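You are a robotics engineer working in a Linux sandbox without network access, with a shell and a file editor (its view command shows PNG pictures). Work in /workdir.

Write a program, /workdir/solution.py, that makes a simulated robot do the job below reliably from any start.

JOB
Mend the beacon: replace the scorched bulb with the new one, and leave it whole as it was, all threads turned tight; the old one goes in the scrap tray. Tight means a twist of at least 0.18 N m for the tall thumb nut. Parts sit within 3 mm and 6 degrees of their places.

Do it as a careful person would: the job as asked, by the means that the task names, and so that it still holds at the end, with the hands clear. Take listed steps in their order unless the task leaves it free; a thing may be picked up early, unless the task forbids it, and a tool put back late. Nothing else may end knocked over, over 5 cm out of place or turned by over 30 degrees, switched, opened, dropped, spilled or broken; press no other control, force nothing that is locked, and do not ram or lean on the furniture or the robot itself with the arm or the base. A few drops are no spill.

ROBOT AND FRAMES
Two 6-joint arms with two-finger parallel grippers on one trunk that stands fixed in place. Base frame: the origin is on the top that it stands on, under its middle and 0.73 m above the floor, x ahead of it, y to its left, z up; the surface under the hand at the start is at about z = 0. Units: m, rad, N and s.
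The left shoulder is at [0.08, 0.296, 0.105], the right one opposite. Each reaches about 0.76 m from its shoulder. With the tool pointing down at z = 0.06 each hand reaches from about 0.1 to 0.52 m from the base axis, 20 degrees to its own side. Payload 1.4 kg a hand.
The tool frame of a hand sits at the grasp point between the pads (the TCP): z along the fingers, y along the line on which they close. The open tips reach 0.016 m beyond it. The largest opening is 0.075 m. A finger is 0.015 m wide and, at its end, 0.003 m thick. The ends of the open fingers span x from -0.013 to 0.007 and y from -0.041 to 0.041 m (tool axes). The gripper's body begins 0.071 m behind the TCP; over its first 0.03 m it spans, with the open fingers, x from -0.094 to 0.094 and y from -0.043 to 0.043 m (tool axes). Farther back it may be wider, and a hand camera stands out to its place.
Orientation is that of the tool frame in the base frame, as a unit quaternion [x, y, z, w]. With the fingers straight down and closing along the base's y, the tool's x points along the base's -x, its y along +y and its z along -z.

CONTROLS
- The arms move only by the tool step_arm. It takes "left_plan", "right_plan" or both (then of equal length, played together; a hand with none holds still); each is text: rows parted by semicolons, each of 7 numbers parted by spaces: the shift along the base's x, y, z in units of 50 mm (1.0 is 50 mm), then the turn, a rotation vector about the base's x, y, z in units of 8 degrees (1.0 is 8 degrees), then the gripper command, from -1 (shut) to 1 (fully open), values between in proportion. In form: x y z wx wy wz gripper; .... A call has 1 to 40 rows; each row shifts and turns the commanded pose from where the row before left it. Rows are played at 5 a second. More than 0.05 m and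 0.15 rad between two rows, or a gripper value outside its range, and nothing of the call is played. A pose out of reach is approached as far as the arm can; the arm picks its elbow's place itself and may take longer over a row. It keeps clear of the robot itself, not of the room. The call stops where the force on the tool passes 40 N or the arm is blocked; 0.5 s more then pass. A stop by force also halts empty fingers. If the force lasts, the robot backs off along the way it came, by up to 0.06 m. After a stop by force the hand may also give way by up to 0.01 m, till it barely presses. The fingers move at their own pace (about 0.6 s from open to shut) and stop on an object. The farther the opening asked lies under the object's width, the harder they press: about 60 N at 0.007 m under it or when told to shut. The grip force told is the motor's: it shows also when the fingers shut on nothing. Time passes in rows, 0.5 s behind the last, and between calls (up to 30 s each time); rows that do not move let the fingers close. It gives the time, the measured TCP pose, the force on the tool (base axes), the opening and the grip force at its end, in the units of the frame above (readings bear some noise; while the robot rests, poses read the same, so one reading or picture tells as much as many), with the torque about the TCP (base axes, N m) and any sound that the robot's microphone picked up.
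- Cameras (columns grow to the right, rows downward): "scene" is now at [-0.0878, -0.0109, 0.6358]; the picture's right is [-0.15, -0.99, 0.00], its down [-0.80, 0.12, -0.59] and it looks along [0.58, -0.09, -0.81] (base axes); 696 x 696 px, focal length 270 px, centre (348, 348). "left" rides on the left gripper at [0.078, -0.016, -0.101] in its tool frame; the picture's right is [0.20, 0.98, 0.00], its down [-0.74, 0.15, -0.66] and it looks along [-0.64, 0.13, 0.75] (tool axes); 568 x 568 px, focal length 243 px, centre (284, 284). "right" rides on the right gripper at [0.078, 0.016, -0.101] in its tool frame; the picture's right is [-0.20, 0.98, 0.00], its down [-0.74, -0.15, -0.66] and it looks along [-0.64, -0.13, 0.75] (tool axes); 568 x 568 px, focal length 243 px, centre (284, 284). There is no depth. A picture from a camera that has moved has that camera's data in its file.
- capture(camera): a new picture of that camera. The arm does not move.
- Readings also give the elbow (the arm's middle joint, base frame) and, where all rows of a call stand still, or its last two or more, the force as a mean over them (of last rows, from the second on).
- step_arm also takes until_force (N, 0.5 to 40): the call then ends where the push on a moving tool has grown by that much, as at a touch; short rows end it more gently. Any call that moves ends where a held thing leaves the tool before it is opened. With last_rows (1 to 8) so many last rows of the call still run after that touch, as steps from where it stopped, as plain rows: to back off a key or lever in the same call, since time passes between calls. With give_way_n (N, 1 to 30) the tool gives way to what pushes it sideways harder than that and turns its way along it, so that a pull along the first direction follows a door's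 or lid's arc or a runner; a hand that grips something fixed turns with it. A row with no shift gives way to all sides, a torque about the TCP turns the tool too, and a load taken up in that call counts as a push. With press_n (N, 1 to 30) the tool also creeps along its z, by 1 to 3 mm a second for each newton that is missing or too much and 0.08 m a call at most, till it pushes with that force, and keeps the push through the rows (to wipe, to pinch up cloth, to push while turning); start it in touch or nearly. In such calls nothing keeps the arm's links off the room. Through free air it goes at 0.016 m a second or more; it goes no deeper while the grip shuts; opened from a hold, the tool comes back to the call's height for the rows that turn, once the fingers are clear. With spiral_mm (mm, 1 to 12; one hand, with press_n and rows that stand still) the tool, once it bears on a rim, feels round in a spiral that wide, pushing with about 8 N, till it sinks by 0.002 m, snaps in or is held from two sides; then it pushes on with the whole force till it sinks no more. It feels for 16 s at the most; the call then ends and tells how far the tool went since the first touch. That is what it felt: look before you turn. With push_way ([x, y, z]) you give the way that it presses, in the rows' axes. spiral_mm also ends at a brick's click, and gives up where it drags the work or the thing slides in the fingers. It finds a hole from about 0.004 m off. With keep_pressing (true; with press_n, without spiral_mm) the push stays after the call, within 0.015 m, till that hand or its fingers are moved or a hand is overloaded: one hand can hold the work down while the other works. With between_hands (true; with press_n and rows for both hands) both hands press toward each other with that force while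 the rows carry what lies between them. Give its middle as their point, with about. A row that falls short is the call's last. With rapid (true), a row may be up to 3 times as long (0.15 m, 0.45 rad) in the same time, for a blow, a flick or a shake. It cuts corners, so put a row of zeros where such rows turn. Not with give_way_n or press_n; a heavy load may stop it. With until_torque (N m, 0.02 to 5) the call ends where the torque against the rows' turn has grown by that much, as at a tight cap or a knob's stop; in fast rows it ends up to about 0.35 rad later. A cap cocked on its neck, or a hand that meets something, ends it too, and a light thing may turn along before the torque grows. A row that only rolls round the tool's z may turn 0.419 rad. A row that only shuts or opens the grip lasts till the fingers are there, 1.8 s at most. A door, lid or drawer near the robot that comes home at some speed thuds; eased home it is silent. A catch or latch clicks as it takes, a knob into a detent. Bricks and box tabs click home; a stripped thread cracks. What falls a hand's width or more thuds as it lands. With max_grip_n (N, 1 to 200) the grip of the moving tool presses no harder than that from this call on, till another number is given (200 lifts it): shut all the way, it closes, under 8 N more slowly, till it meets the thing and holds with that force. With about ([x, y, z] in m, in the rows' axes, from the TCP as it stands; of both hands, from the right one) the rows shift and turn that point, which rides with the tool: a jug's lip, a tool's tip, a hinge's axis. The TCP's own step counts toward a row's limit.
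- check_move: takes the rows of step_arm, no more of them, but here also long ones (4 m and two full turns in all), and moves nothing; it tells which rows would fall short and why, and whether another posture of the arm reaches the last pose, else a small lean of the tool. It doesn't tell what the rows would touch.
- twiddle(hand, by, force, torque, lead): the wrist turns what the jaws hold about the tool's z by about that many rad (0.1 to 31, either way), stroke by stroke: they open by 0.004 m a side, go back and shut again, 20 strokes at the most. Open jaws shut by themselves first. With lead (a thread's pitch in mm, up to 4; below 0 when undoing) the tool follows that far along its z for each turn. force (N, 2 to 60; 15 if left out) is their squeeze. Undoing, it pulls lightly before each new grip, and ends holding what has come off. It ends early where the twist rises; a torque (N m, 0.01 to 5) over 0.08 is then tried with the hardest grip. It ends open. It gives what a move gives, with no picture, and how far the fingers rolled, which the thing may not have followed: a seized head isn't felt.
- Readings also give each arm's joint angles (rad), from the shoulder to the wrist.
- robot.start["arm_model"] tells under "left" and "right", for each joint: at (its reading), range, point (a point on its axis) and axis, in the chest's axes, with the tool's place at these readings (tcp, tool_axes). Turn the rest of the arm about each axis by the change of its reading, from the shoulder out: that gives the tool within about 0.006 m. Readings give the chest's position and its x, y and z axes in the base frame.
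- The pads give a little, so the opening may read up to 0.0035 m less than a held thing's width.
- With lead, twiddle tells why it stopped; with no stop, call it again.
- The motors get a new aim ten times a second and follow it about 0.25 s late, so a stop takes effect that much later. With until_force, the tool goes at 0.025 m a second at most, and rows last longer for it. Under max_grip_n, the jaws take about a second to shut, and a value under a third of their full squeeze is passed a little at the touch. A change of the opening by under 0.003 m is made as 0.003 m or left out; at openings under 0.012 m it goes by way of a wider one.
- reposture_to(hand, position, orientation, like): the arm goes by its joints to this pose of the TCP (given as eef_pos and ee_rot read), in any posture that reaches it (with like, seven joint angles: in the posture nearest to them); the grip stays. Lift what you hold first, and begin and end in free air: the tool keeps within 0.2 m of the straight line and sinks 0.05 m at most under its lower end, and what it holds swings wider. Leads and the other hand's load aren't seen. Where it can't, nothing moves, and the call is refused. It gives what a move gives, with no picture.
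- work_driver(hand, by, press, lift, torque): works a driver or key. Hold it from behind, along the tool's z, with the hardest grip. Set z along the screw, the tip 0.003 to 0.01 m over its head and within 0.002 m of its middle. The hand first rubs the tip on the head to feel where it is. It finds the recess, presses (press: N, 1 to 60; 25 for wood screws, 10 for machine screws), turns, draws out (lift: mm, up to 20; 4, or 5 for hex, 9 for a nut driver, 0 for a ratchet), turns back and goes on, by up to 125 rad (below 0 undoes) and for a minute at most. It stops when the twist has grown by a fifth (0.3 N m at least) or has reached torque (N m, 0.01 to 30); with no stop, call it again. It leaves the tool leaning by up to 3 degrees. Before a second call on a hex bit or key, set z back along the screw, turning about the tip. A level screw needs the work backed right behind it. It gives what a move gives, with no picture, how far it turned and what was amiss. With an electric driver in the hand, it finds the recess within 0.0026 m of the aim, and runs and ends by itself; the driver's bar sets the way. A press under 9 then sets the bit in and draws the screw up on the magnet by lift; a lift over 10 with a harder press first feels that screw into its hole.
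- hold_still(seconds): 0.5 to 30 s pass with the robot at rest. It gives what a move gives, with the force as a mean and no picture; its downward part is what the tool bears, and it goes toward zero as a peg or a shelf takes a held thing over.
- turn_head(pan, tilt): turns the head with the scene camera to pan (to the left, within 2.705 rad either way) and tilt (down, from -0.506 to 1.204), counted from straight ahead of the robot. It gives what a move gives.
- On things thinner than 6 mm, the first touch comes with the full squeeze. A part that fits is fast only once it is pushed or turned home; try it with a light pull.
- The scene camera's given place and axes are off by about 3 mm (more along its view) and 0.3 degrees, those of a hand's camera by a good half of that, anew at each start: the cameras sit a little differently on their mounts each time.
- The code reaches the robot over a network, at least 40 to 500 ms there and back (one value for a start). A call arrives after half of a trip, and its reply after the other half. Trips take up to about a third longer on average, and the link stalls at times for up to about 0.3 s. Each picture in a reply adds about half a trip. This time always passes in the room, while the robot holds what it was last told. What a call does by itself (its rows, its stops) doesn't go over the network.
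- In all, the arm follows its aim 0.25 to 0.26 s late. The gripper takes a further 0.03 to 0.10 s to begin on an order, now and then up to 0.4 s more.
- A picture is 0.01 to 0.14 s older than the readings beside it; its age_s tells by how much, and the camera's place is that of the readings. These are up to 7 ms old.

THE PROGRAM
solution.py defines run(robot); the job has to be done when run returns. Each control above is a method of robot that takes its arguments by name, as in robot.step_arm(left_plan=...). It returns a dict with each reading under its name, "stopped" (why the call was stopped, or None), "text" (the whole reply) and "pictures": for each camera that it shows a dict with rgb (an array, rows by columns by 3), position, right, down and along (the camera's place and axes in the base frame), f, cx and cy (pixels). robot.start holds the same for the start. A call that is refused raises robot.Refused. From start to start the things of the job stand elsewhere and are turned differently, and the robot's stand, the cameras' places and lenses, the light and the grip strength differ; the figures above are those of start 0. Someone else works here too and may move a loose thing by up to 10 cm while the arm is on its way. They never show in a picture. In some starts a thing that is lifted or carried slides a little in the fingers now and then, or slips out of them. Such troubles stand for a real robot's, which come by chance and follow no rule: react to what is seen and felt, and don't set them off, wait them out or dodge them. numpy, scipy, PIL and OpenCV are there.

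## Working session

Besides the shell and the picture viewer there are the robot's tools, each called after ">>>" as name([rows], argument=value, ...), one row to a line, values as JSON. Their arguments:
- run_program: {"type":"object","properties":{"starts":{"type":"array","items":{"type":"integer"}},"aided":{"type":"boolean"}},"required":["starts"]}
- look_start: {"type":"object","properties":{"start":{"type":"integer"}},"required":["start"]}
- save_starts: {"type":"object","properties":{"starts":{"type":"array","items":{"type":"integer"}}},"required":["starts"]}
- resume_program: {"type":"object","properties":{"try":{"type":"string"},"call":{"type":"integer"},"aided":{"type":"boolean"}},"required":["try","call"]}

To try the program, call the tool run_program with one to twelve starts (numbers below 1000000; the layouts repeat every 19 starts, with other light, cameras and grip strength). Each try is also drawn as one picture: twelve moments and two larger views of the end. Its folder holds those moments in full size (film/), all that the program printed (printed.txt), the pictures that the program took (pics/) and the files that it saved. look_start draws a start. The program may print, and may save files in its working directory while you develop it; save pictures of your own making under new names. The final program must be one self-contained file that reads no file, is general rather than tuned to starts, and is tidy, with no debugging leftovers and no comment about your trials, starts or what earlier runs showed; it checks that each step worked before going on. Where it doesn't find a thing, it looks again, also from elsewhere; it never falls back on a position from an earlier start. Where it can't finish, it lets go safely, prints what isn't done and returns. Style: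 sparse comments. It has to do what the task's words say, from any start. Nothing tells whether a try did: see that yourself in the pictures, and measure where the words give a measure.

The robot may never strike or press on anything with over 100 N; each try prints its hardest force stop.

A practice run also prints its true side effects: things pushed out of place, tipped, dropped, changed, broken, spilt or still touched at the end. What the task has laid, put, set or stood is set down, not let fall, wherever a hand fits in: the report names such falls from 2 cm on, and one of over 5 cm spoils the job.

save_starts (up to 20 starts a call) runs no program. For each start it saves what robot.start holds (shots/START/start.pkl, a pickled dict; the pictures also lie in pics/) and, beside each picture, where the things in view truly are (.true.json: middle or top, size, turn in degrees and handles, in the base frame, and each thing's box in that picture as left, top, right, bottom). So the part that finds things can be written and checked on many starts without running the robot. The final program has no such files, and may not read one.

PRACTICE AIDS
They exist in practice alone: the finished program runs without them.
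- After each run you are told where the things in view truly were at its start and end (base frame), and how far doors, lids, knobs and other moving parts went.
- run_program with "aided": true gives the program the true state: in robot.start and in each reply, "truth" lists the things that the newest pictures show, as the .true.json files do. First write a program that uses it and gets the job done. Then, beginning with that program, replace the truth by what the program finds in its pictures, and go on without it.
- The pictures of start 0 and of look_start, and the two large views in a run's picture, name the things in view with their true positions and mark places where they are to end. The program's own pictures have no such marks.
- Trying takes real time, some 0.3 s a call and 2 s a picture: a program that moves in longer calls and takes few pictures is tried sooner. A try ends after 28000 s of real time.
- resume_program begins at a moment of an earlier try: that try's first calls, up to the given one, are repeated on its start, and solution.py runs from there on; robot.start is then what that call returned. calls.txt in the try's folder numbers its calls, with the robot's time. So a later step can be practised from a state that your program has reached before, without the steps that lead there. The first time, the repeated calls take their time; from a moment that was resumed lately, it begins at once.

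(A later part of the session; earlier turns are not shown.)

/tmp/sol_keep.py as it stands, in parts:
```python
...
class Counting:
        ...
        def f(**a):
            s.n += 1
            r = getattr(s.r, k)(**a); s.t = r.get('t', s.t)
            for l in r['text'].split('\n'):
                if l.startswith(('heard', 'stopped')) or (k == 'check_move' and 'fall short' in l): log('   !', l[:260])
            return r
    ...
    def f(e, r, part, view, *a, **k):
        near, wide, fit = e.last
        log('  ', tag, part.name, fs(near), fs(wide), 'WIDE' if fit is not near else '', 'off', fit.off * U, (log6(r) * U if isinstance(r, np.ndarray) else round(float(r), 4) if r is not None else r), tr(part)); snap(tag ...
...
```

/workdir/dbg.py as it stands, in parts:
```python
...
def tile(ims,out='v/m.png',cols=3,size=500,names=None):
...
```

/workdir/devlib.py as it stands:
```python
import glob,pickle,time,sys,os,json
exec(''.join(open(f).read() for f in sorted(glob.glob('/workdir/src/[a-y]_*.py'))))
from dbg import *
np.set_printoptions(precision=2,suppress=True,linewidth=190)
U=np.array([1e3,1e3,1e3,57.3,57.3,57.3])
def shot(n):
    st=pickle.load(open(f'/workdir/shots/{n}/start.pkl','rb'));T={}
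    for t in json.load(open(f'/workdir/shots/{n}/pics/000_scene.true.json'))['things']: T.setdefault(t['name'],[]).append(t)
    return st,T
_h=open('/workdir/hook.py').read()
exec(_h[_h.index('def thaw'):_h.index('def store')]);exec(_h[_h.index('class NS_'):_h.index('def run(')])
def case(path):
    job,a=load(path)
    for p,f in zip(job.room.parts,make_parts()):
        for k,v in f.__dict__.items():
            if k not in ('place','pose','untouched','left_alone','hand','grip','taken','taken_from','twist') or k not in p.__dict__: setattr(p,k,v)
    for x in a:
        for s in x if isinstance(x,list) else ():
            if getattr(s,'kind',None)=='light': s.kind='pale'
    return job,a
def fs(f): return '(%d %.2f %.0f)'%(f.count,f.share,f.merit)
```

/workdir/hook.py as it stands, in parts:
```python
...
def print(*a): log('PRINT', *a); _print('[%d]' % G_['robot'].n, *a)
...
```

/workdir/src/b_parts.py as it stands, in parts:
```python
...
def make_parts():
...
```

>>> run_program(starts=[1000,1001,1002,1003,1004,1005,1006,1007,1008,1009,1010,1011])

```text
start 1000: the program ran to its end; ended at 1344 s after 444 calls; force stops 0; side effects: none; picture: runs/031_start1000/film.png
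truly, at the start (base frame, m): red lens middle [0.24, 0.01, 0.055], turned -90.0 degrees; wire guard middle [0.24, 0.01, 0.067], turned -90.0 degrees; new bulb middle [0.115, -0.052, 0.01], turned 66.0 degrees; tall thumb nut middle [0.24, 0.074, 0.049], turned -90.0 degrees; tall thumb nut middle [0.24, -0.054, 0.049], turned -90.0 degrees; scrap tray inside top [0.35, -0.19, 0.004], turned -90.0 degrees; standby battery middle [0.34, 0.405, 0.029], turned -90.0 degrees; scrap tray middle [0.35, -0.19, 0.013], turned -90.0 degrees; standby battery middle [0.34, 0.465, 0.029], turned -90.0 degrees; red clamp bar middle [0.225, 0.425, 0.005], turned -90.0 degrees; clear fuse cover middle [0.135, 0.43, 0.015], turned -90.0 degrees; leaflet middle [0.519, -0.009, 0.133], turned -92.0 degrees; brass thumb nut middle [0.135, 0.53, 0.009], turned 90.0 degrees; brass thumb nut middle [0.135, 0.59, 0.009], turned 90.0 degrees; leaflet middle [0.529, 0.7, 0.133], turned -90.0 degrees
truly, at the end (base frame, m): red lens middle [0.24, 0.01, 0.055], turned -88.0 degrees; wire guard middle [0.239, 0.01, 0.067], turned -90.0 degrees; tall thumb nut middle [0.24, 0.074, 0.049], turned 143.0 degrees; tall thumb nut middle [0.24, -0.054, 0.049], turned -73.0 degrees; scorched bulb middle [0.357, -0.19, 0.024], turned -56.0 degrees; scrap tray inside top [0.35, -0.19, 0.004], turned -90.0 degrees; standby battery middle [0.34, 0.405, 0.029], turned -90.0 degrees; red clamp bar middle [0.225, 0.425, 0.005], turned -90.0 degrees; clear fuse cover middle [0.135, 0.43, 0.015], turned -90.0 degrees; scrap tray middle [0.35, -0.19, 0.013], turned -90.0 degrees; standby battery middle [0.34, 0.465, 0.029], turned -90.0 degrees; brass thumb nut middle [0.135, 0.53, 0.009], turned 90.0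 degrees; brass thumb nut middle [0.135, 0.59, 0.009], turned 90.0 degrees; leaflet middle [0.519, -0.009, 0.133], turned -92.0 degrees
bring the guard to the seat: the guard is no longer there
The beacon is mended.

start 1001: the program ran to its end; ended at 5109 s after 960 calls; force stops 0; side effects: none; picture: runs/031_start1001/film.png
truly, at the start (base frame, m): red lens middle [0.24, 0.01, 0.055], turned -90.0 degrees; wire guard middle [0.24, 0.01, 0.067], turned -90.0 degrees; new bulb middle [0.294, 0.186, 0.01], turned 130.0 degrees; tall thumb nut middle [0.24, 0.074, 0.049], turned -90.0 degrees; tall thumb nut middle [0.24, -0.054, 0.049], turned -90.0 degrees; scrap tray inside top [0.35, -0.19, 0.004], turned -90.0 degrees; standby battery middle [0.34, 0.405, 0.029], turned -90.0 degrees; scrap tray middle [0.35, -0.19, 0.013], turned -90.0 degrees; standby battery middle [0.34, 0.465, 0.029], turned -90.0 degrees; red clamp bar middle [0.225, 0.425, 0.005], turned -90.0 degrees; leaflet middle [0.521, 0.015, 0.133], turned -91.0 degrees; clear fuse cover middle [0.135, 0.43, 0.015], turned -90.0 degrees; brass thumb nut middle [0.135, 0.53, 0.009], turned 90.0 degrees; brass thumb nut middle [0.135, 0.59, 0.009], turned 90.0 degrees; leaflet middle [0.529, 0.7, 0.133], turned -90.0 degrees
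truly, at the end (base frame, m): red lens middle [0.239, 0.009, 0.055], turned -90.0 degrees; wire guard middle [0.334, 0.06, 0.027], turned -47.0 degrees; tall thumb nut middle [0.119, 0.058, 0.014], turned -97.0 degrees; tall thumb nut middle [0.318, 0.161, 0.014], turned -56.0 degrees; scorched bulb middle [0.357, -0.189, 0.024], turned -22.0 degrees; scrap tray inside top [0.35, -0.19, 0.004], turned -90.0 degrees; standby battery middle [0.34, 0.405, 0.029], turned -90.0 degrees; red clamp bar middle [0.225, 0.425, 0.005], turned -90.0 degrees; clear fuse cover middle [0.135, 0.43, 0.015], turned -90.0 degrees; scrap tray middle [0.35, -0.19, 0.013], turned -90.0 degrees; standby battery middle [0.34, 0.465, 0.029], turned -90.0 degrees; brass thumb nut middle [0.135, 0.53, 0.009], turned 90.0 degrees; brass thumb nut middle [0.135, 0.59, 0.009], turned 90.0 degrees; leaflet middle [0.521, 0.015, 0.133], turned -91.0 degrees
bring the guard to the seat: the left hand was stopped: stopped in row 15 (left hand): the held thing left the tool; the commanded pose is now the measured one
bring the guard to the seat: the guard is not to be seen
bring the guard to the seat: the guard is not to be seen
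bring the guard to the seat: the grip on the guard reads 0.0000 m
bring the guard to the seat: the guard is not to be seen
bring the guard to the seat: the guard is not to be seen
bring the guard to the seat: the guard is not to be seen
bring the guard to the seat: the guard is not to be seen
bring the guard to the seat: the guard is not to be seen
bring the guard to the seat: the guard is not to be seen
bring the guard to the seat: the guard is not to be seen
bring the guard to the seat: the guard is not to be seen
bring the guard to the seat: the guard is not to be seen
bring the guard to the seat: the guard is not to be seen
bring the guard to the seat: the guard is not to be seen
bring the guard to the seat: the guard is not to be seen
Stopped: could not bring the guard to the seat. Not done: fit the guard, fit and tighten a thumb nut, fit and tighten a thumb nut, withdraw the hands.

start 1002: the program ran to its end; ended at 1268 s after 425 calls; force stops 0; side effects: none; picture: runs/031_start1002/film.png
truly, at the start (base frame, m): red lens middle [0.24, 0.01, 0.055], turned -90.0 degrees; wire guard middle [0.24, 0.01, 0.067], turned -90.0 degrees; new bulb middle [0.281, 0.209, 0.01], turned -10.0 degrees; tall thumb nut middle [0.24, 0.074, 0.049], turned -90.0 degrees; tall thumb nut middle [0.24, -0.054, 0.049], turned -90.0 degrees; scrap tray inside top [0.35, -0.19, 0.004], turned -90.0 degrees; standby battery middle [0.34, 0.405, 0.029], turned -90.0 degrees; scrap tray middle [0.35, -0.19, 0.013], turned -90.0 degrees; standby battery middle [0.34, 0.465, 0.029], turned -90.0 degrees; red clamp bar middle [0.225, 0.425, 0.005], turned -90.0 degrees; leaflet middle [0.514, -0.023, 0.133], turned -91.0 degrees; clear fuse cover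 middle [0.135, 0.43, 0.015], turned -90.0 degrees; brass thumb nut middle [0.135, 0.53, 0.009], turned 90.0 degrees; brass thumb nut middle [0.135, 0.59, 0.009], turned 90.0 degrees; leaflet middle [0.529, 0.7, 0.133], turned -90.0 degrees
truly, at the end (base frame, m): red lens middle [0.24, 0.011, 0.055], turned -90.0 degrees; wire guard middle [0.24, 0.011, 0.067], turned -90.0 degrees; tall thumb nut middle [0.24, 0.074, 0.049], turned 121.0 degrees; tall thumb nut middle [0.24, -0.054, 0.049], turned -66.0 degrees; scorched bulb middle [0.352, -0.198, 0.024], turned -31.0 degrees; scrap tray inside top [0.35, -0.19, 0.004], turned -90.0 degrees; standby battery middle [0.34, 0.405, 0.029], turned -90.0 degrees; red clamp bar middle [0.225, 0.425, 0.005], turned -90.0 degrees; scrap tray middle [0.35, -0.19, 0.013], turned -90.0 degrees; clear fuse cover middle [0.135, 0.43, 0.015], turned -90.0 degrees; standby battery middle [0.34, 0.465, 0.029], turned -90.0 degrees; brass thumb nut middle [0.135, 0.53, 0.009], turned 90.0 degrees; brass thumb nut middle [0.135, 0.59, 0.009], turned 90.0 degrees; leaflet middle [0.514, -0.023, 0.133], turned -91.0 degrees
bring the guard to the seat: the guard is no longer there
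The beacon is mended.

start 1003: the program ran to its end; ended at 1140 s after 404 calls; force stops 0; side effects: none; picture: runs/031_start1003/film.png
truly, at the start (base frame, m): red lens middle [0.29, -0.09, 0.055], turned -90.0 degrees; wire guard middle [0.29, -0.09, 0.067], turned -90.0 degrees; new bulb middle [0.091, 0.104, 0.01], turned -23.0 degrees; tall thumb nut middle [0.29, -0.026, 0.049], turned -90.0 degrees; tall thumb nut middle [0.29, -0.154, 0.049], turned -90.0 degrees; scrap tray inside top [0.4, -0.29, 0.004], turned -90.0 degrees; standby battery middle [0.39, 0.305, 0.029], turned -90.0 degrees; standby battery middle [0.39, 0.365, 0.029], turned -90.0 degrees; scrap tray middle [0.4, -0.29, 0.013], turned -90.0 degrees; red clamp bar middle [0.275, 0.325, 0.005], turned -90.0 degrees; clear fuse cover middle [0.185, 0.33, 0.015], turned -90.0 degrees; leaflet middle [0.572, -0.076, 0.133], turned -90.0 degrees; brass thumb nut middle [0.185, 0.49, 0.009], turned 90.0 degrees; leaflet middle [0.579, 0.6, 0.133], turned -90.0 degrees
truly, at the end (base frame, m): red lens middle [0.29, -0.09, 0.055], turned -89.0 degrees; wire guard middle [0.29, -0.091, 0.067], turned -90.0 degrees; tall thumb nut middle [0.29, -0.026, 0.049], turned -135.0 degrees; tall thumb nut middle [0.29, -0.154, 0.049], turned -179.0 degrees; scorched bulb middle [0.402, -0.295, 0.024], turned -29.0 degrees; scrap tray inside top [0.4, -0.29, 0.004], turned -90.0 degrees; clear fuse cover middle [0.185, 0.33, 0.015], turned -90.0 degrees; red clamp bar middle [0.275, 0.325, 0.005], turned -90.0 degrees; standby battery middle [0.39, 0.305, 0.029], turned -90.0 degrees; brass thumb nut middle [0.185, 0.43, 0.009], turned 90.0 degrees; standby battery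 middle [0.39, 0.365, 0.029], turned -90.0 degrees; scrap tray middle [0.4, -0.29, 0.013], turned -90.0 degrees; brass thumb nut middle [0.185, 0.49, 0.009], turned 90.0 degrees; leaflet middle [0.572, -0.076, 0.133], turned -90.0 degrees
The beacon is mended.

start 1004: the program ran to its end; ended at 1201 s after 427 calls; force stops 0; side effects: none; picture: runs/031_start1004/film.png
truly, at the start (base frame, m): red lens middle [0.24, 0.01, 0.055], turned -90.0 degrees; wire guard middle [0.24, 0.01, 0.067], turned -90.0 degrees; new bulb middle [0.37, -0.015, 0.01], turned 175.0 degrees; tall thumb nut middle [0.24, 0.074, 0.049], turned -90.0 degrees; tall thumb nut middle [0.24, -0.054, 0.049], turned -90.0 degrees; scrap tray inside top [0.35, -0.19, 0.004], turned -90.0 degrees; standby battery middle [0.34, 0.405, 0.029], turned -90.0 degrees; scrap tray middle [0.35, -0.19, 0.013], turned -90.0 degrees; standby battery middle [0.34, 0.465, 0.029], turned -90.0 degrees; red clamp bar middle [0.225, 0.425, 0.005], turned -90.0 degrees; leaflet middle [0.522, 0.046, 0.133], turned -89.0 degrees; clear fuse cover middle [0.135, 0.43, 0.015], turned -90.0 degrees; brass thumb nut middle [0.135, 0.53, 0.009], turned 90.0 degrees; brass thumb nut middle [0.135, 0.59, 0.009], turned 90.0 degrees; leaflet middle [0.529, 0.7, 0.133], turned -90.0 degrees
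truly, at the end (base frame, m): red lens middle [0.24, 0.01, 0.055], turned -91.0 degrees; wire guard middle [0.24, 0.011, 0.067], turned -90.0 degrees; tall thumb nut middle [0.24, 0.074, 0.049], turned 153.0 degrees; tall thumb nut middle [0.24, -0.054, 0.049], turned -51.0 degrees; scorched bulb middle [0.353, -0.19, 0.024], turned -20.0 degrees; scrap tray inside top [0.35, -0.19, 0.004], turned -90.0 degrees; standby battery middle [0.34, 0.405, 0.029], turned -90.0 degrees; red clamp bar middle [0.225, 0.425, 0.005], turned -90.0 degrees; clear fuse cover middle [0.135, 0.43, 0.015], turned -90.0 degrees; scrap tray middle [0.35, -0.19, 0.013], turned -90.0 degrees; standby battery middle [0.34, 0.465, 0.029], turned -90.0 degrees; brass thumb nut middle [0.135, 0.53, 0.009], turned 90.0 degrees; brass thumb nut middle [0.135, 0.59, 0.009], turned 90.0 degrees; leaflet middle [0.522, 0.046, 0.133], turned -89.0 degrees
The beacon is mended.

start 1005: the program ran to its end; ended at 1397 s after 471 calls; force stops 0; side effects: none; picture: runs/031_start1005/film.png
truly, at the start (base frame, m): red lens middle [0.34, -0.04, 0.055], turned -90.0 degrees; wire guard middle [0.34, -0.04, 0.067], turned -90.0 degrees; new bulb middle [0.432, -0.029, 0.01], turned 85.0 degrees; tall thumb nut middle [0.34, 0.024, 0.049], turned -90.0 degrees; tall thumb nut middle [0.34, -0.104, 0.049], turned -90.0 degrees; scrap tray inside top [0.45, -0.24, 0.004], turned -90.0 degrees; standby battery middle [0.44, 0.355, 0.029], turned -90.0 degrees; scrap tray middle [0.45, -0.24, 0.013], turned -90.0 degrees; red clamp bar middle [0.325, 0.375, 0.005], turned -90.0 degrees; standby battery middle [0.44, 0.415, 0.029], turned -90.0 degrees; clear fuse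 cover middle [0.235, 0.38, 0.015], turned -90.0 degrees; brass thumb nut middle [0.235, 0.54, 0.009], turned 90.0 degrees; leaflet middle [0.617, -0.049, 0.133], turned -91.0 degrees; leaflet middle [0.629, 0.65, 0.133], turned -90.0 degrees
truly, at the end (base frame, m): red lens middle [0.34, -0.041, 0.055], turned -89.0 degrees; wire guard middle [0.339, -0.039, 0.067], turned -90.0 degrees; tall thumb nut middle [0.34, 0.024, 0.049], turned -102.0 degrees; tall thumb nut middle [0.34, -0.104, 0.049], turned -13.0 degrees; scorched bulb middle [0.451, -0.245, 0.024], turned -22.0 degrees; scrap tray inside top [0.45, -0.24, 0.004], turned -90.0 degrees; clear fuse cover middle [0.235, 0.38, 0.015], turned -90.0 degrees; red clamp bar middle [0.325, 0.375, 0.005], turned -90.0 degrees; brass thumb nut middle [0.235, 0.48, 0.009], turned 90.0 degrees; standby battery middle [0.44, 0.355, 0.029], turned -90.0 degrees; standby battery middle [0.44, 0.415, 0.029], turned -90.0 degrees; scrap tray middle [0.45, -0.24, 0.013], turned -90.0 degrees; brass thumb nut middle [0.235, 0.54, 0.009], turned 90.0 degrees
bring the lens to the seat: the lens is no longer there
The beacon is mended.

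start 1006: the program ran to its end; ended at 1349 s after 457 calls; force stops 0; side effects: none; picture: runs/031_start1006/film.png
truly, at the start (base frame, m): red lens middle [0.24, 0.01, 0.055], turned -90.0 degrees; wire guard middle [0.24, 0.01, 0.067], turned -90.0 degrees; new bulb middle [0.168, 0.071, 0.01], turned 33.0 degrees; tall thumb nut middle [0.24, 0.074, 0.049], turned -90.0 degrees; tall thumb nut middle [0.24, -0.054, 0.049], turned -90.0 degrees; scrap tray inside top [0.35, -0.19, 0.004], turned -90.0 degrees; scrap tray middle [0.35, -0.19, 0.013], turned -90.0 degrees; standby battery middle [0.34, 0.405, 0.029], turned -90.0 degrees; red clamp bar middle [0.225, 0.425, 0.005], turned -90.0 degrees; standby battery middle [0.34, 0.465, 0.029], turned -90.0 degrees; leaflet middle [0.429, 0.119, 0.133], turned -89.0 degrees; clear fuse cover middle [0.135, 0.43, 0.015], turned -90.0 degrees; brass thumb nut middle [0.135, 0.53, 0.009], turned 90.0 degrees; brass thumb nut middle [0.135, 0.59, 0.009], turned 90.0 degrees
truly, at the end (base frame, m): red lens middle [0.24, 0.009, 0.055], turned -91.0 degrees; wire guard middle [0.24, 0.009, 0.067], turned -90.0 degrees; tall thumb nut middle [0.24, 0.074, 0.049], turned -108.0 degrees; tall thumb nut middle [0.24, -0.054, 0.049], turned -61.0 degrees; scorched bulb middle [0.357, -0.192, 0.024], turned -21.0 degrees; scrap tray inside top [0.35, -0.19, 0.004], turned -90.0 degrees; standby battery middle [0.34, 0.405, 0.029], turned -90.0 degrees; red clamp bar middle [0.225, 0.425, 0.005], turned -90.0 degrees; scrap tray middle [0.35, -0.19, 0.013], turned -90.0 degrees; clear fuse cover middle [0.135, 0.43, 0.015], turned -90.0 degrees; standby battery middle [0.34, 0.465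, 0.029], turned -90.0 degrees; leaflet middle [0.429, 0.119, 0.133], turned -89.0 degrees; brass thumb nut middle [0.135, 0.53, 0.009], turned 90.0 degrees; brass thumb nut middle [0.135, 0.59, 0.009], turned 90.0 degrees
The beacon is mended.

start 1007: the program ran to its end; ended at 1146 s after 409 calls; force stops 0; side effects: none; picture: runs/031_start1007/film.png
truly, at the start (base frame, m): red lens middle [0.24, 0.01, 0.055], turned -90.0 degrees; wire guard middle [0.24, 0.01, 0.067], turned -90.0 degrees; new bulb middle [0.155, 0.144, 0.01], turned -122.0 degrees; tall thumb nut middle [0.24, 0.074, 0.049], turned -90.0 degrees; tall thumb nut middle [0.24, -0.054, 0.049], turned -90.0 degrees; scrap tray inside top [0.29, -0.131, 0.004], turned -157.0 degrees; leaflet middle [0.481, 0.07, 0.133], turned -92.0 degrees; standby battery middle [0.34, 0.405, 0.029], turned -90.0 degrees; scrap tray middle [0.29, -0.131, 0.013], turned -157.0 degrees; standby battery middle [0.34, 0.465, 0.029], turned -90.0 degrees; red clamp bar middle [0.225, 0.425, 0.005], turned -90.0 degrees; clear fuse cover middle [0.135, 0.43, 0.015], turned -90.0 degrees; brass thumb nut middle [0.135, 0.53, 0.009], turned 90.0 degrees
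truly, at the end (base frame, m): red lens middle [0.239, 0.011, 0.055], turned -89.0 degrees; wire guard middle [0.24, 0.01, 0.067], turned -90.0 degrees; tall thumb nut middle [0.24, 0.074, 0.049], turned 170.0 degrees; tall thumb nut middle [0.24, -0.054, 0.049], turned -58.0 degrees; scorched bulb middle [0.296, -0.131, 0.024], turned -7.0 degrees; scrap tray inside top [0.29, -0.131, 0.004], turned -157.0 degrees; standby battery middle [0.34, 0.405, 0.029], turned -90.0 degrees; red clamp bar middle [0.225, 0.425, 0.005], turned -90.0 degrees; clear fuse cover middle [0.135, 0.43, 0.015], turned -90.0 degrees; scrap tray middle [0.29, -0.131, 0.013], turned -157.0 degrees; standby battery middle [0.34, 0.465, 0.029], turned -90.0 degrees; leaflet middle [0.481, 0.07, 0.133], turned -92.0 degrees; brass thumb nut middle [0.135, 0.53, 0.009], turned 90.0 degrees; brass thumb nut middle [0.135, 0.59, 0.009], turned 90.0 degrees
bring the thumb nut to the seat: the thumb nut is no longer there
The beacon is mended.

start 1008: the program ran to its end; ended at 1242 s after 433 calls; force stops 0; side effects: none; picture: runs/031_start1008/film.png
truly, at the start (base frame, m): red lens middle [0.29, 0.01, 0.055], turned -90.0 degrees; wire guard middle [0.29, 0.01, 0.067], turned -90.0 degrees; new bulb middle [0.205, 0.045, 0.01], turned 131.0 degrees; tall thumb nut middle [0.29, 0.074, 0.049], turned -90.0 degrees; tall thumb nut middle [0.29, -0.054, 0.049], turned -90.0 degrees; scrap tray inside top [0.266, -0.147, 0.004], turned 168.0 degrees; standby battery middle [0.39, 0.405, 0.029], turned -90.0 degrees; standby battery middle [0.39, 0.465, 0.029], turned -90.0 degrees; red clamp bar middle [0.275, 0.425, 0.005], turned -90.0 degrees; scrap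 tray middle [0.266, -0.147, 0.013], turned 168.0 degrees; clear fuse cover middle [0.185, 0.43, 0.015], turned -90.0 degrees; leaflet middle [0.488, 0.026, 0.133], turned -91.0 degrees; brass thumb nut middle [0.185, 0.53, 0.009], turned 90.0 degrees; brass thumb nut middle [0.185, 0.59, 0.009], turned 90.0 degrees; leaflet middle [0.579, 0.7, 0.133], turned -90.0 degrees
truly, at the end (base frame, m): red lens middle [0.29, 0.009, 0.055], turned -90.0 degrees; wire guard middle [0.289, 0.009, 0.067], turned -90.0 degrees; tall thumb nut middle [0.29, 0.074, 0.049], turned -90.0 degrees; tall thumb nut middle [0.29, -0.054, 0.049], turned -47.0 degrees; scorched bulb middle [0.271, -0.15, 0.024], turned -55.0 degrees; scrap tray inside top [0.266, -0.147, 0.004], turned 168.0 degrees; clear fuse cover middle [0.185, 0.43, 0.015], turned -90.0 degrees; red clamp bar middle [0.275, 0.425, 0.005], turned -90.0 degrees; standby battery middle [0.39, 0.405, 0.029], turned -90.0 degrees; scrap tray middle [0.266, -0.147, 0.013], turned 168.0 degrees; standby battery middle [0.39, 0.465, 0.029], turned -90.0 degrees; brass thumb nut middle [0.185, 0.53, 0.009], turned 90.0 degrees; brass thumb nut middle [0.185, 0.59, 0.009], turned 90.0 degrees; leaflet middle [0.488, 0.026, 0.133], turned -91.0 degrees
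bring the guard to the seat: the left hand cannot reach that far
The beacon is mended.

start 1009: the program ran to its end; ended at 1182 s after 425 calls; force stops 0; side effects: none; picture: runs/031_start1009/film.png
truly, at the start (base frame, m): red lens middle [0.24, 0.01, 0.055], turned -90.0 degrees; wire guard middle [0.24, 0.01, 0.067], turned -90.0 degrees; new bulb middle [0.161, -0.125, 0.01], turned -11.0 degrees; tall thumb nut middle [0.24, 0.074, 0.049], turned -90.0 degrees; tall thumb nut middle [0.24, -0.054, 0.049], turned -90.0 degrees; scrap tray inside top [0.35, -0.19, 0.004], turned -90.0 degrees; standby battery middle [0.34, 0.405, 0.029], turned -90.0 degrees; scrap tray middle [0.35, -0.19, 0.013], turned -90.0 degrees; standby battery middle [0.34, 0.465, 0.029], turned -90.0 degrees; red clamp bar middle [0.225, 0.425, 0.005], turned -90.0 degrees; clear fuse cover middle [0.135, 0.43, 0.015], turned -90.0 degrees; leaflet middle [0.516, -0.007, 0.133], turned -89.0 degrees; brass thumb nut middle [0.135, 0.53, 0.009], turned 90.0 degrees; brass thumb nut middle [0.135, 0.59, 0.009], turned 90.0 degrees; leaflet middle [0.529, 0.7, 0.133], turned -90.0 degrees
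truly, at the end (base frame, m): red lens middle [0.239, 0.009, 0.055], turned -91.0 degrees; wire guard middle [0.239, 0.011, 0.067], turned -90.0 degrees; tall thumb nut middle [0.24, 0.074, 0.049], turned 141.0 degrees; tall thumb nut middle [0.24, -0.054, 0.049], turned -66.0 degrees; scorched bulb middle [0.353, -0.193, 0.024], turned -29.0 degrees; scrap tray inside top [0.35, -0.19, 0.004], turned -90.0 degrees; standby battery middle [0.34, 0.405, 0.029], turned -90.0 degrees; red clamp bar middle [0.225, 0.425, 0.005], turned -90.0 degrees; clear fuse cover middle [0.135, 0.43, 0.015], turned -90.0 degrees; scrap tray middle [0.35, -0.19, 0.013], turned -90.0 degrees; standby battery middle [0.34, 0.465, 0.029], turned -90.0 degrees; brass thumb nut middle [0.135, 0.53, 0.009], turned 90.0 degrees; brass thumb nut middle [0.135, 0.59, 0.009], turned 90.0 degrees; leaflet middle [0.516, -0.007, 0.133], turned -89.0 degrees
bring the new bulb to the table: no good way to put down the new bulb
The beacon is mended.

start 1010: the program ran to its end; ended at 1280 s after 429 calls; force stops 0; side effects: none; picture: runs/031_start1010/film.png
truly, at the start (base frame, m): red lens middle [0.163, 0.106, 0.055], turned -45.0 degrees; wire guard middle [0.163, 0.106, 0.067], turned -45.0 degrees; new bulb middle [0.29, 0.156, 0.01], turned 176.0 degrees; tall thumb nut middle [0.117, 0.151, 0.049], turned -45.0 degrees; tall thumb nut middle [0.208, 0.061, 0.049], turned -45.0 degrees; scrap tray inside top [0.382, 0.042, 0.004], turned -45.0 degrees; leaflet middle [0.39, 0.268, 0.133], turned -47.0 degrees; scrap tray middle [0.382, 0.042, 0.013], turned -45.0 degrees
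truly, at the end (base frame, m): red lens middle [0.162, 0.105, 0.055], turned -45.0 degrees; wire guard middle [0.162, 0.105, 0.067], turned -45.0 degrees; tall thumb nut middle [0.117, 0.151, 0.049], turned -145.0 degrees; tall thumb nut middle [0.208, 0.061, 0.049], turned -25.0 degrees; scorched bulb middle [0.386, 0.041, 0.024], turned -38.0 degrees; scrap tray inside top [0.382, 0.042, 0.004], turned -45.0 degrees; leaflet middle [0.39, 0.268, 0.133], turned -47.0 degrees; scrap tray middle [0.382, 0.042, 0.013], turned -45.0 degrees; standby battery middle [-0.046, 0.456, 0.029], turned -45.0 degrees; standby battery middle [-0.088, 0.499, 0.029], turned -45.0 degrees
bring the new bulb to the table: the right hand cannot reach that far
The beacon is mended.

start 1011: the program ran to its end; ended at 1333 s after 421 calls; force stops 0; side effects: none; picture: runs/031_start1011/film.png
truly, at the start (base frame, m): red lens middle [0.163, 0.106, 0.055], turned -45.0 degrees; wire guard middle [0.163, 0.106, 0.067], turned -45.0 degrees; new bulb middle [0.084, 0.043, 0.01], turned 72.0 degrees; tall thumb nut middle [0.117, 0.151, 0.049], turned -45.0 degrees; tall thumb nut middle [0.208, 0.061, 0.049], turned -45.0 degrees; scrap tray inside top [0.382, 0.042, 0.004], turned -45.0 degrees; leaflet middle [0.351, 0.301, 0.133], turned -45.0 degrees; scrap tray middle [0.382, 0.042, 0.013], turned -45.0 degrees
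truly, at the end (base frame, m): red lens middle [0.162, 0.106, 0.055], turned -35.0 degrees; wire guard middle [0.163, 0.106, 0.067], turned -45.0 degrees; tall thumb nut middle [0.117, 0.151, 0.049], turned -68.0 degrees; tall thumb nut middle [0.208, 0.061, 0.049], turned -18.0 degrees; scorched bulb middle [0.386, 0.052, 0.024], turned -37.0 degrees; scrap tray inside top [0.382, 0.042, 0.004], turned -45.0 degrees; leaflet middle [0.351, 0.301, 0.133], turned -45.0 degrees; scrap tray middle [0.382, 0.042, 0.013], turned -45.0 degrees; standby battery middle [-0.046, 0.456, 0.029], turned -45.0 degrees; standby battery middle [-0.088, 0.499, 0.029], turned -45.0 degrees
bring the lens to the seat: the lens is no longer there
The beacon is mended.
```

View /workdir/runs/031_start1001/film.png

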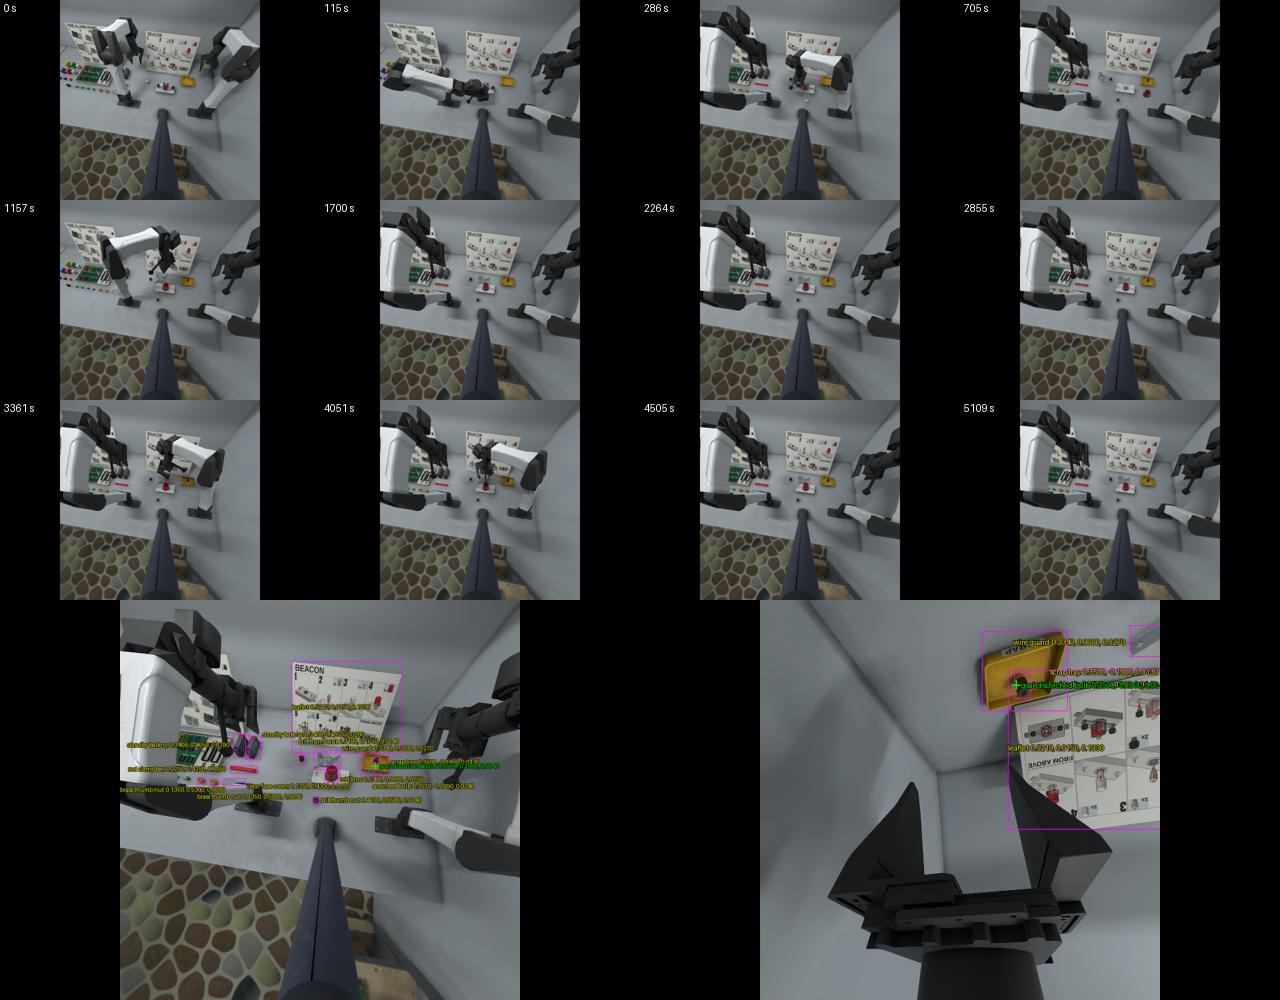

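```bash
cd /workdir; cat runs/031_start1001/printed.txt | head -5; head -3 runs/031_start1001/calls.txt | cut -c1-200; grep -n 'left the tool\|stopped' runs/031_start1001/calls.txt | cut -c1-200 | head; sed -n 283,312p runs/031_start1001/calls.txt | cut -c1-110; ls runs/031_start1001/pics | wc -l; cat show.py
```

```text
bring the guard to the seat: the left hand was stopped: stopped in row 15 (left hand): the held thing left the tool; the commanded pose is now the measured one
bring the guard to the seat: the guard is not to be seen
bring the guard to the seat: the guard is not to be seen
bring the guard to the seat: the grip on the guard reads 0.0000 m
bring the guard to the seat: the guard is not to be seen
1 0.9 s reposture_to
2 3.3 s step_arm
3 4.2 s reposture_to
283 767.6 s step_arm
284 767.7 s capture
285 773.9 s step_arm
286 776.2 s step_arm
287 777.4 s step_arm
288 777.6 s capture
289 781.4 s check_move
290 783.2 s step_arm
291 787.3 s step_arm
292 788.5 s step_arm
293 790.5 s step_arm
294 794.7 s step_arm
295 795.6 s step_arm
296 796.8 s step_arm
297 797.7 s reposture_to
298 799.4 s step_arm
299 799.5 s capture
300 810.8 s step_arm
301 811.0 s capture
302 819.1 s step_arm
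303 819.2 s capture
304 825.3 s step_arm
305 825.4 s capture
306 830.5 s step_arm
307 830.6 s capture
308 862.1 s step_arm
309 862.3 s capture
310 871.4 s step_arm
311 871.5 s capture
312 904.0 s step_arm
700
import cv2,glob,sys
from dbg import tile
fs=[]
for a in sys.argv[1:]:
    if '_' in a: run='/workdir/runs/'+a
    else: fs+=sorted(glob.glob(run+'/fits/%04d_*'%int(a)))
tile([cv2.imread(f)[...,::-1] for f in fs],cols=3 if len(fs)!=4 else 2,size=520,names=[f.split('/')[-3][-3:]+' '+f.split('/')[-1] for f in fs])
```

```bash
cd /workdir && ls runs/031_start1001/pics | sed -n '150,200p' | grep png | tr '\n' ' '; cat dbg.py; cat runs/031_start1001/pics/$(ls runs/031_start1001/pics | grep json | sed -n 90p)
```

```text
345_scene.png 347_left.png 349_left.png 351_left.png 354_left.png 356_left.png 358_left.png 361_left.png 363_left.png 365_left.png 368_left.png 371_right.png 373_right.png 376_right.png 378_right.png 380_right.png 385_right.png 387_right.png 390_scene.png 392_left.png 394_left.png 396_left.png 398_left.png 401_left.png 403_left.png 405_left.png import cv2,numpy as np
def drawfit(fits,vi=0,k=4,pad=15):
    fits=fits if isinstance(fits,list) else [fits]
    v=fits[0].views[vi];ms=[f.marks[vi] for f in fits]
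    uv=np.vstack([m[2]-m[4][:,None]*m[1] for m in ms]);w=np.concatenate([m[3] for m in ms]);r=np.concatenate([m[4] for m in ms])
    if len(uv)==0: return v.rgb[::-1,::-1]
    lo=np.maximum(uv.min(0).astype(int)-pad,0);hi=uv.max(0).astype(int)+pad
    im=cv2.resize(v.rgb[lo[1]:hi[1],lo[0]:hi[0]],None,fx=k,fy=k,interpolation=cv2.INTER_CUBIC)
    for u,ww,rr in zip(uv,w,r):
        cv2.circle(im,tuple(((u-lo+.5)*k).astype(int)),1,(0,255,0) if ww>0.2 and abs(rr)<0.9 else (0,80,255),-1)
    return im if getattr(v,'name','')=='scene' else im[::-1,::-1]
def tile(ims,out='v/m.png',cols=3,size=500,names=None):
    cols=min(cols,len(ims))
    W=np.zeros((size*((len(ims)+cols-1)//cols),size*cols,3),np.uint8)
    for i,im in enumerate(ims):
        f=size/max(im.shape[:2]);im=cv2.resize(np.ascontiguousarray(im),None,fx=f,fy=f,interpolation=cv2.INTER_AREA if f<1 else cv2.INTER_CUBIC)[:size,:size].copy()
        if names: cv2.putText(im,str(names[i]),(3,14),0,0.5,(255,255,0))
        W[i//cols*size:i//cols*size+im.shape[0],i%cols*size:i%cols*size+im.shape[1]]=im
    cv2.imwrite(out,W[...,::-1])
{"position": [0.0873, -0.2054, 0.261], "right": [-0.9686, -0.2396, 0.0664], "down": [-0.1096, 0.6513, 0.7508], "along": [-0.223, 0.7201, -0.6571], "f": 242.6, "cx": 284.0, "cy": 284.0, "age_s": 0.047}
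```

```bash
cd /workdir && python - <<'E'
import cv2,glob
from dbg import tile
fs=[f for f in sorted(glob.glob('runs/031_start1001/pics/*.png')) if 298<int(f.split('/')[-1].split('_')[0])<316]
ims=[cv2.imread(f)[...,::-1] for f in fs]
ims=[im[:400][::-1,::-1] if 'scene' not in f else im[200:450,250:500] for im,f in zip(ims,fs)]
tile(ims[:6],cols=3,size=520,names=[f.split('/')[-1] for f in fs])
E
```

```text
(no output)
```

View /workdir/v/m.png

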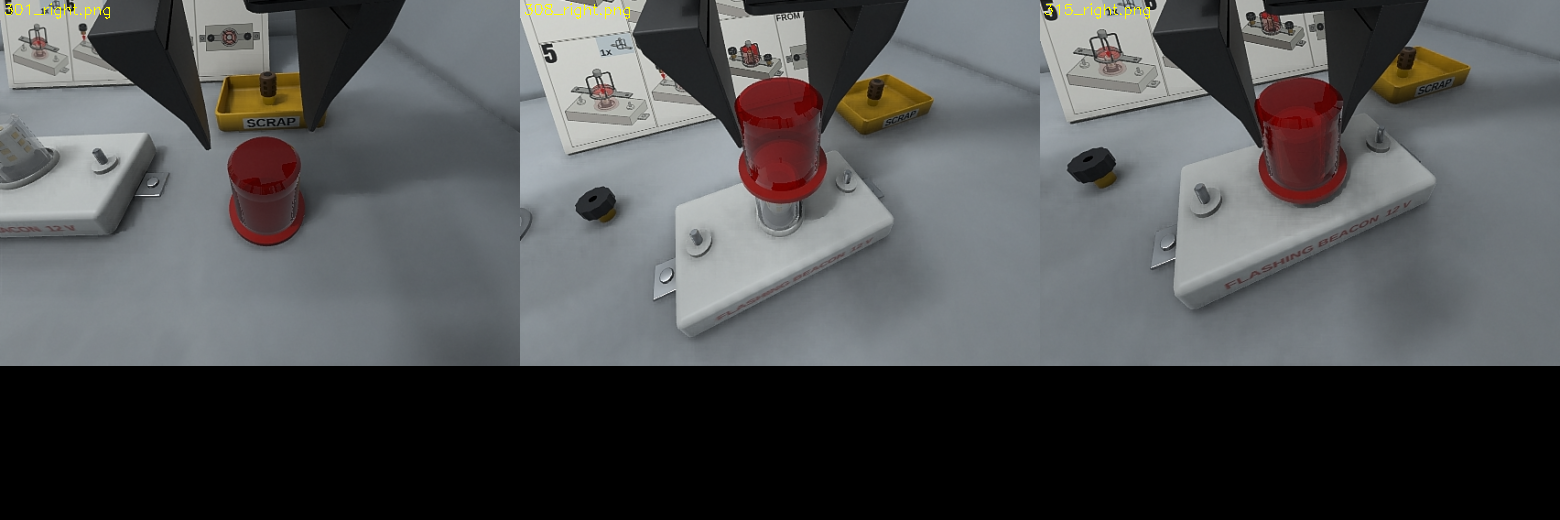

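```bash
cd /workdir && ls runs/031_start1001/pics | grep png | awk -F_ '$1>315 && $1<392' | sort -n | tr '\n' ' '; python - <<'E'
import cv2,glob
from dbg import tile
fs=[f for f in sorted(glob.glob('runs/031_start1001/pics/*.png'),key=lambda f:int(f.split('/')[-1].split('_')[0])) if 330<int(f.split('/')[-1].split('_')[0])<360]
ims=[cv2.imread(f)[...,::-1] for f in fs]
ims=[im[:400][::-1,::-1] if 'scene' not in f else im[200:400,300:500] for im,f in zip(ims,fs)]
tile(ims[-9:],cols=3,size=480,names=[f.split('/')[-1] for f in fs[-9:]])
E
```

```text
319_right.png 322_right.png 327_right.png 331_left.png 343_left.png 345_scene.png 347_left.png 349_left.png 351_left.png 354_left.png 356_left.png 358_left.png 361_left.png 363_left.png 365_left.png 368_left.png 371_right.png 373_right.png 376_right.png 378_right.png 380_right.png 385_right.png 387_right.png 390_scene.png 
```

View /workdir/v/m.png

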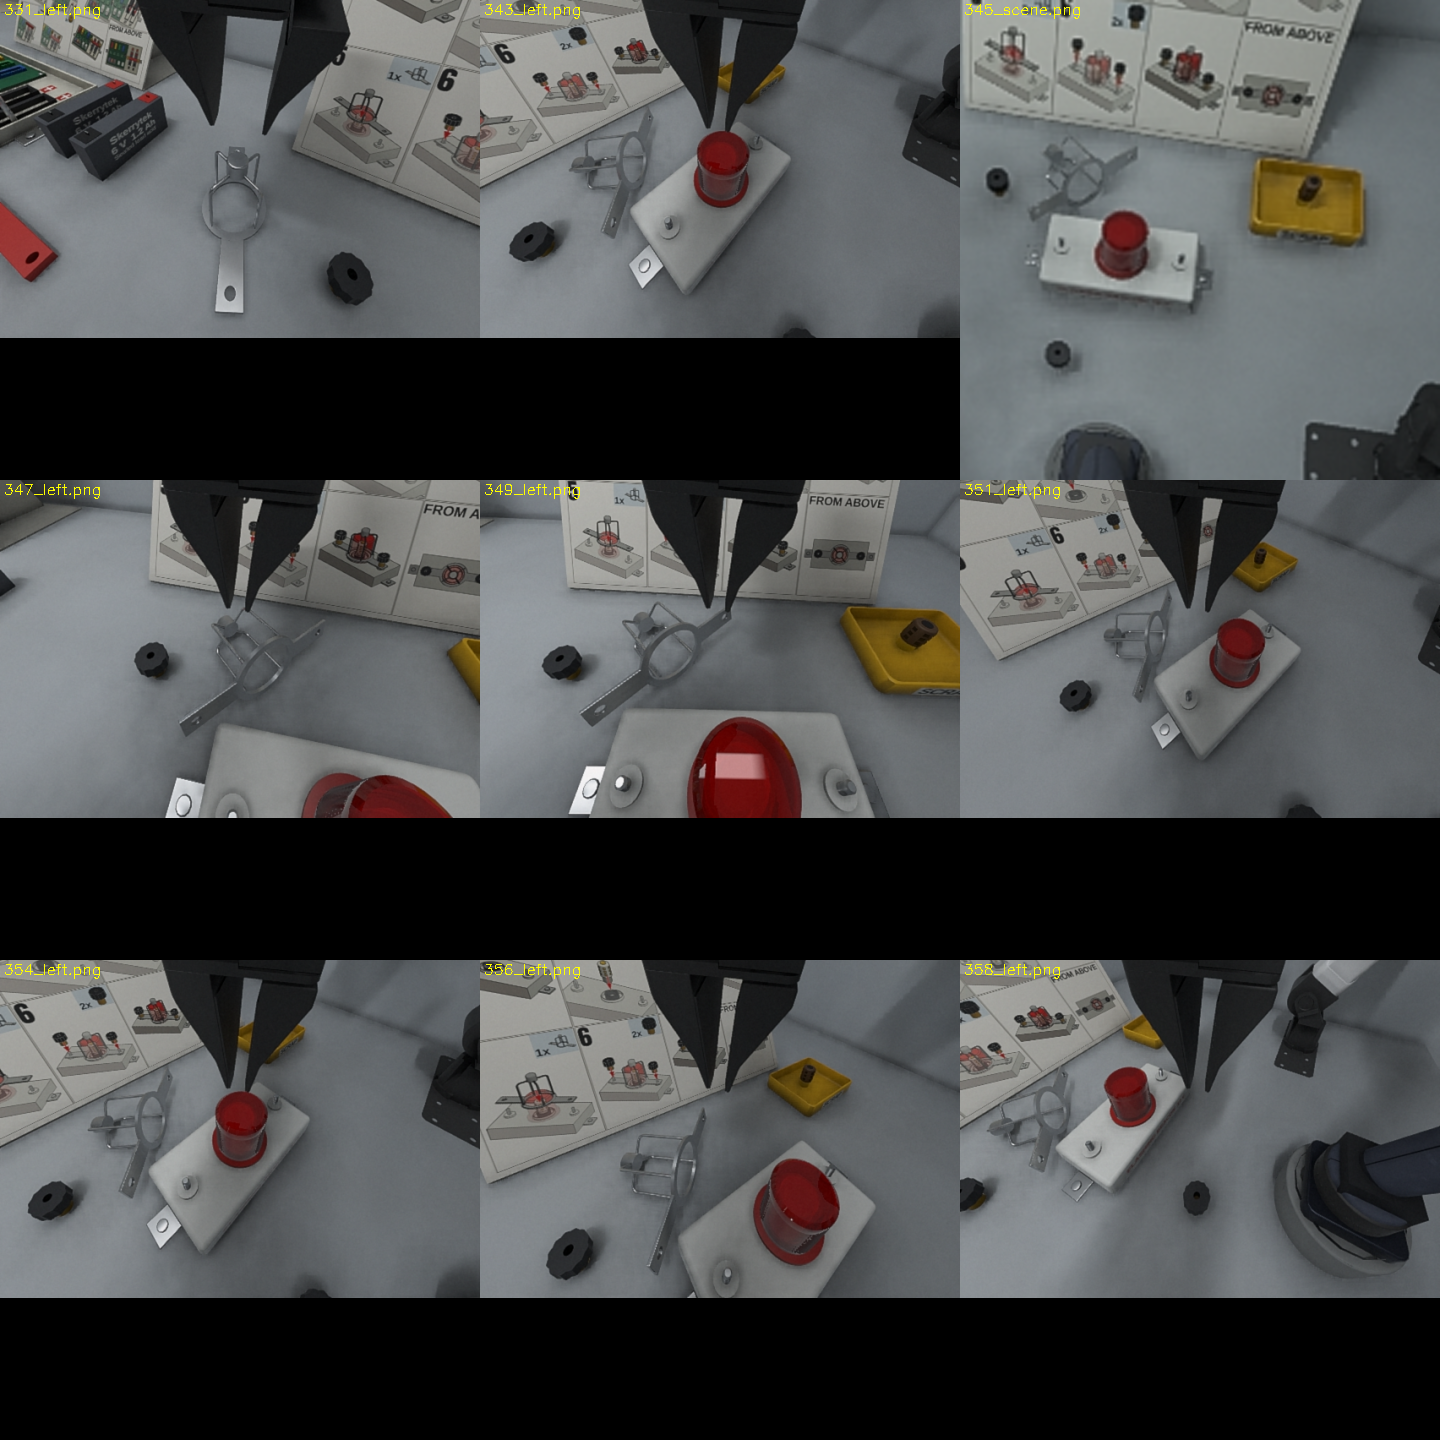

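```bash
cd /workdir && cat x_drop.py; cat t_gd.py | head -40; python - <<'E'
from devlib import *
g=make_parts()[2]
H=ConvexHull(g.V)
for zc in (0.012,0.02,0.028):
    com=np.array([0,0,zc]);out={}
    for eq,tri in zip(H.equations,H.simplices):
        n=eq[:3];h=-(n@com+eq[3]);p=com+h*n
        if (H.equations[:,:3]@p+H.equations[:,3]).max()<1e-6:
            out[(round(np.degrees(np.arccos(-n[2]))),round(np.degrees(np.arctan2(abs(n[0]),abs(n[1])))))]=round(h*1e3,1)
    print(zc,out)
E
```

```text
def setup(job):
    rng = np.random.default_rng(int(abs(job.rig.now['left_eef_pos'][1] * 1e4 + job.rig.now['right_eef_pos'][0] * 1e7)))
    st = dict(left=None, n=0)
    lift, play = Job.lift, Rig.play
    def new_lift(self, hand, part):
        st['left'] = int(rng.integers(2, 16) if part.place not in ('seat', 'perch') else rng.integers(6, 32)) if rng.uniform() < 0.27 and st['n'] < 4 else None
        return lift(self, hand, part)
    def new_play(self, hand, rows, *a, **k):
        if st['left'] is not None and job.held():
            if st['left'] < len(rows):
                if st['left']: play(self, hand, rows[:st['left']])
                st['left'] = None; st['n'] += 1
                print('INJECT drop', job.held().name, desc(self.tool(hand)))
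                w = self.opening[hand]
                play(self, hand, [(self.aim[hand], min(FULL, self.width(hand) + 0.012))] * 3)
                play(self, hand, [(self.aim[hand], w)] * 3)
                raise Setback('injected')
            st['left'] -= len(rows)
        return play(self, hand, rows, *a, **k)
    Job.lift, Rig.play = new_lift, new_play
from devlib import *
for run in sorted(glob.glob('runs/023_*')):
    last=-9
    for f in sorted(glob.glob(run+'/cases/*in_hand.pkl')):
        n=int(f.split('/')[-1][:4])
        if not glob.glob(run+'/fits/%04d_in_hand_guard*'%n): continue
        if n-last>14:
            job,a=case(f);p=a[0];g=p.taken;t=time.time();r=job.eyes.in_hand(*a)
            y=lambda g:np.degrees(heading(np.cross(g[:3,1],UP)))
            print(run[5:],n,*[fs(x) for x in job.eyes.last[:2]],r,'yaw %.1f -> %.1f'%(y(g),y(p.grip)),log6(g@inv(p.grip))*U,'%.1fs'%(time.time()-t))
        last=n
0.012 {(100, 0): np.float64(29.1), (133, 90): np.float64(47.7), (0, 0): np.float64(12.0), (180, 0): np.float64(58.7)}
0.02 {(100, 0): np.float64(27.8), (133, 90): np.float64(42.2), (0, 0): np.float64(20.0), (180, 0): np.float64(50.7)}
0.028 {(100, 0): np.float64(26.4), (133, 90): np.float64(36.7), (0, 0): np.float64(28.0), (180, 0): np.float64(42.7)}
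```

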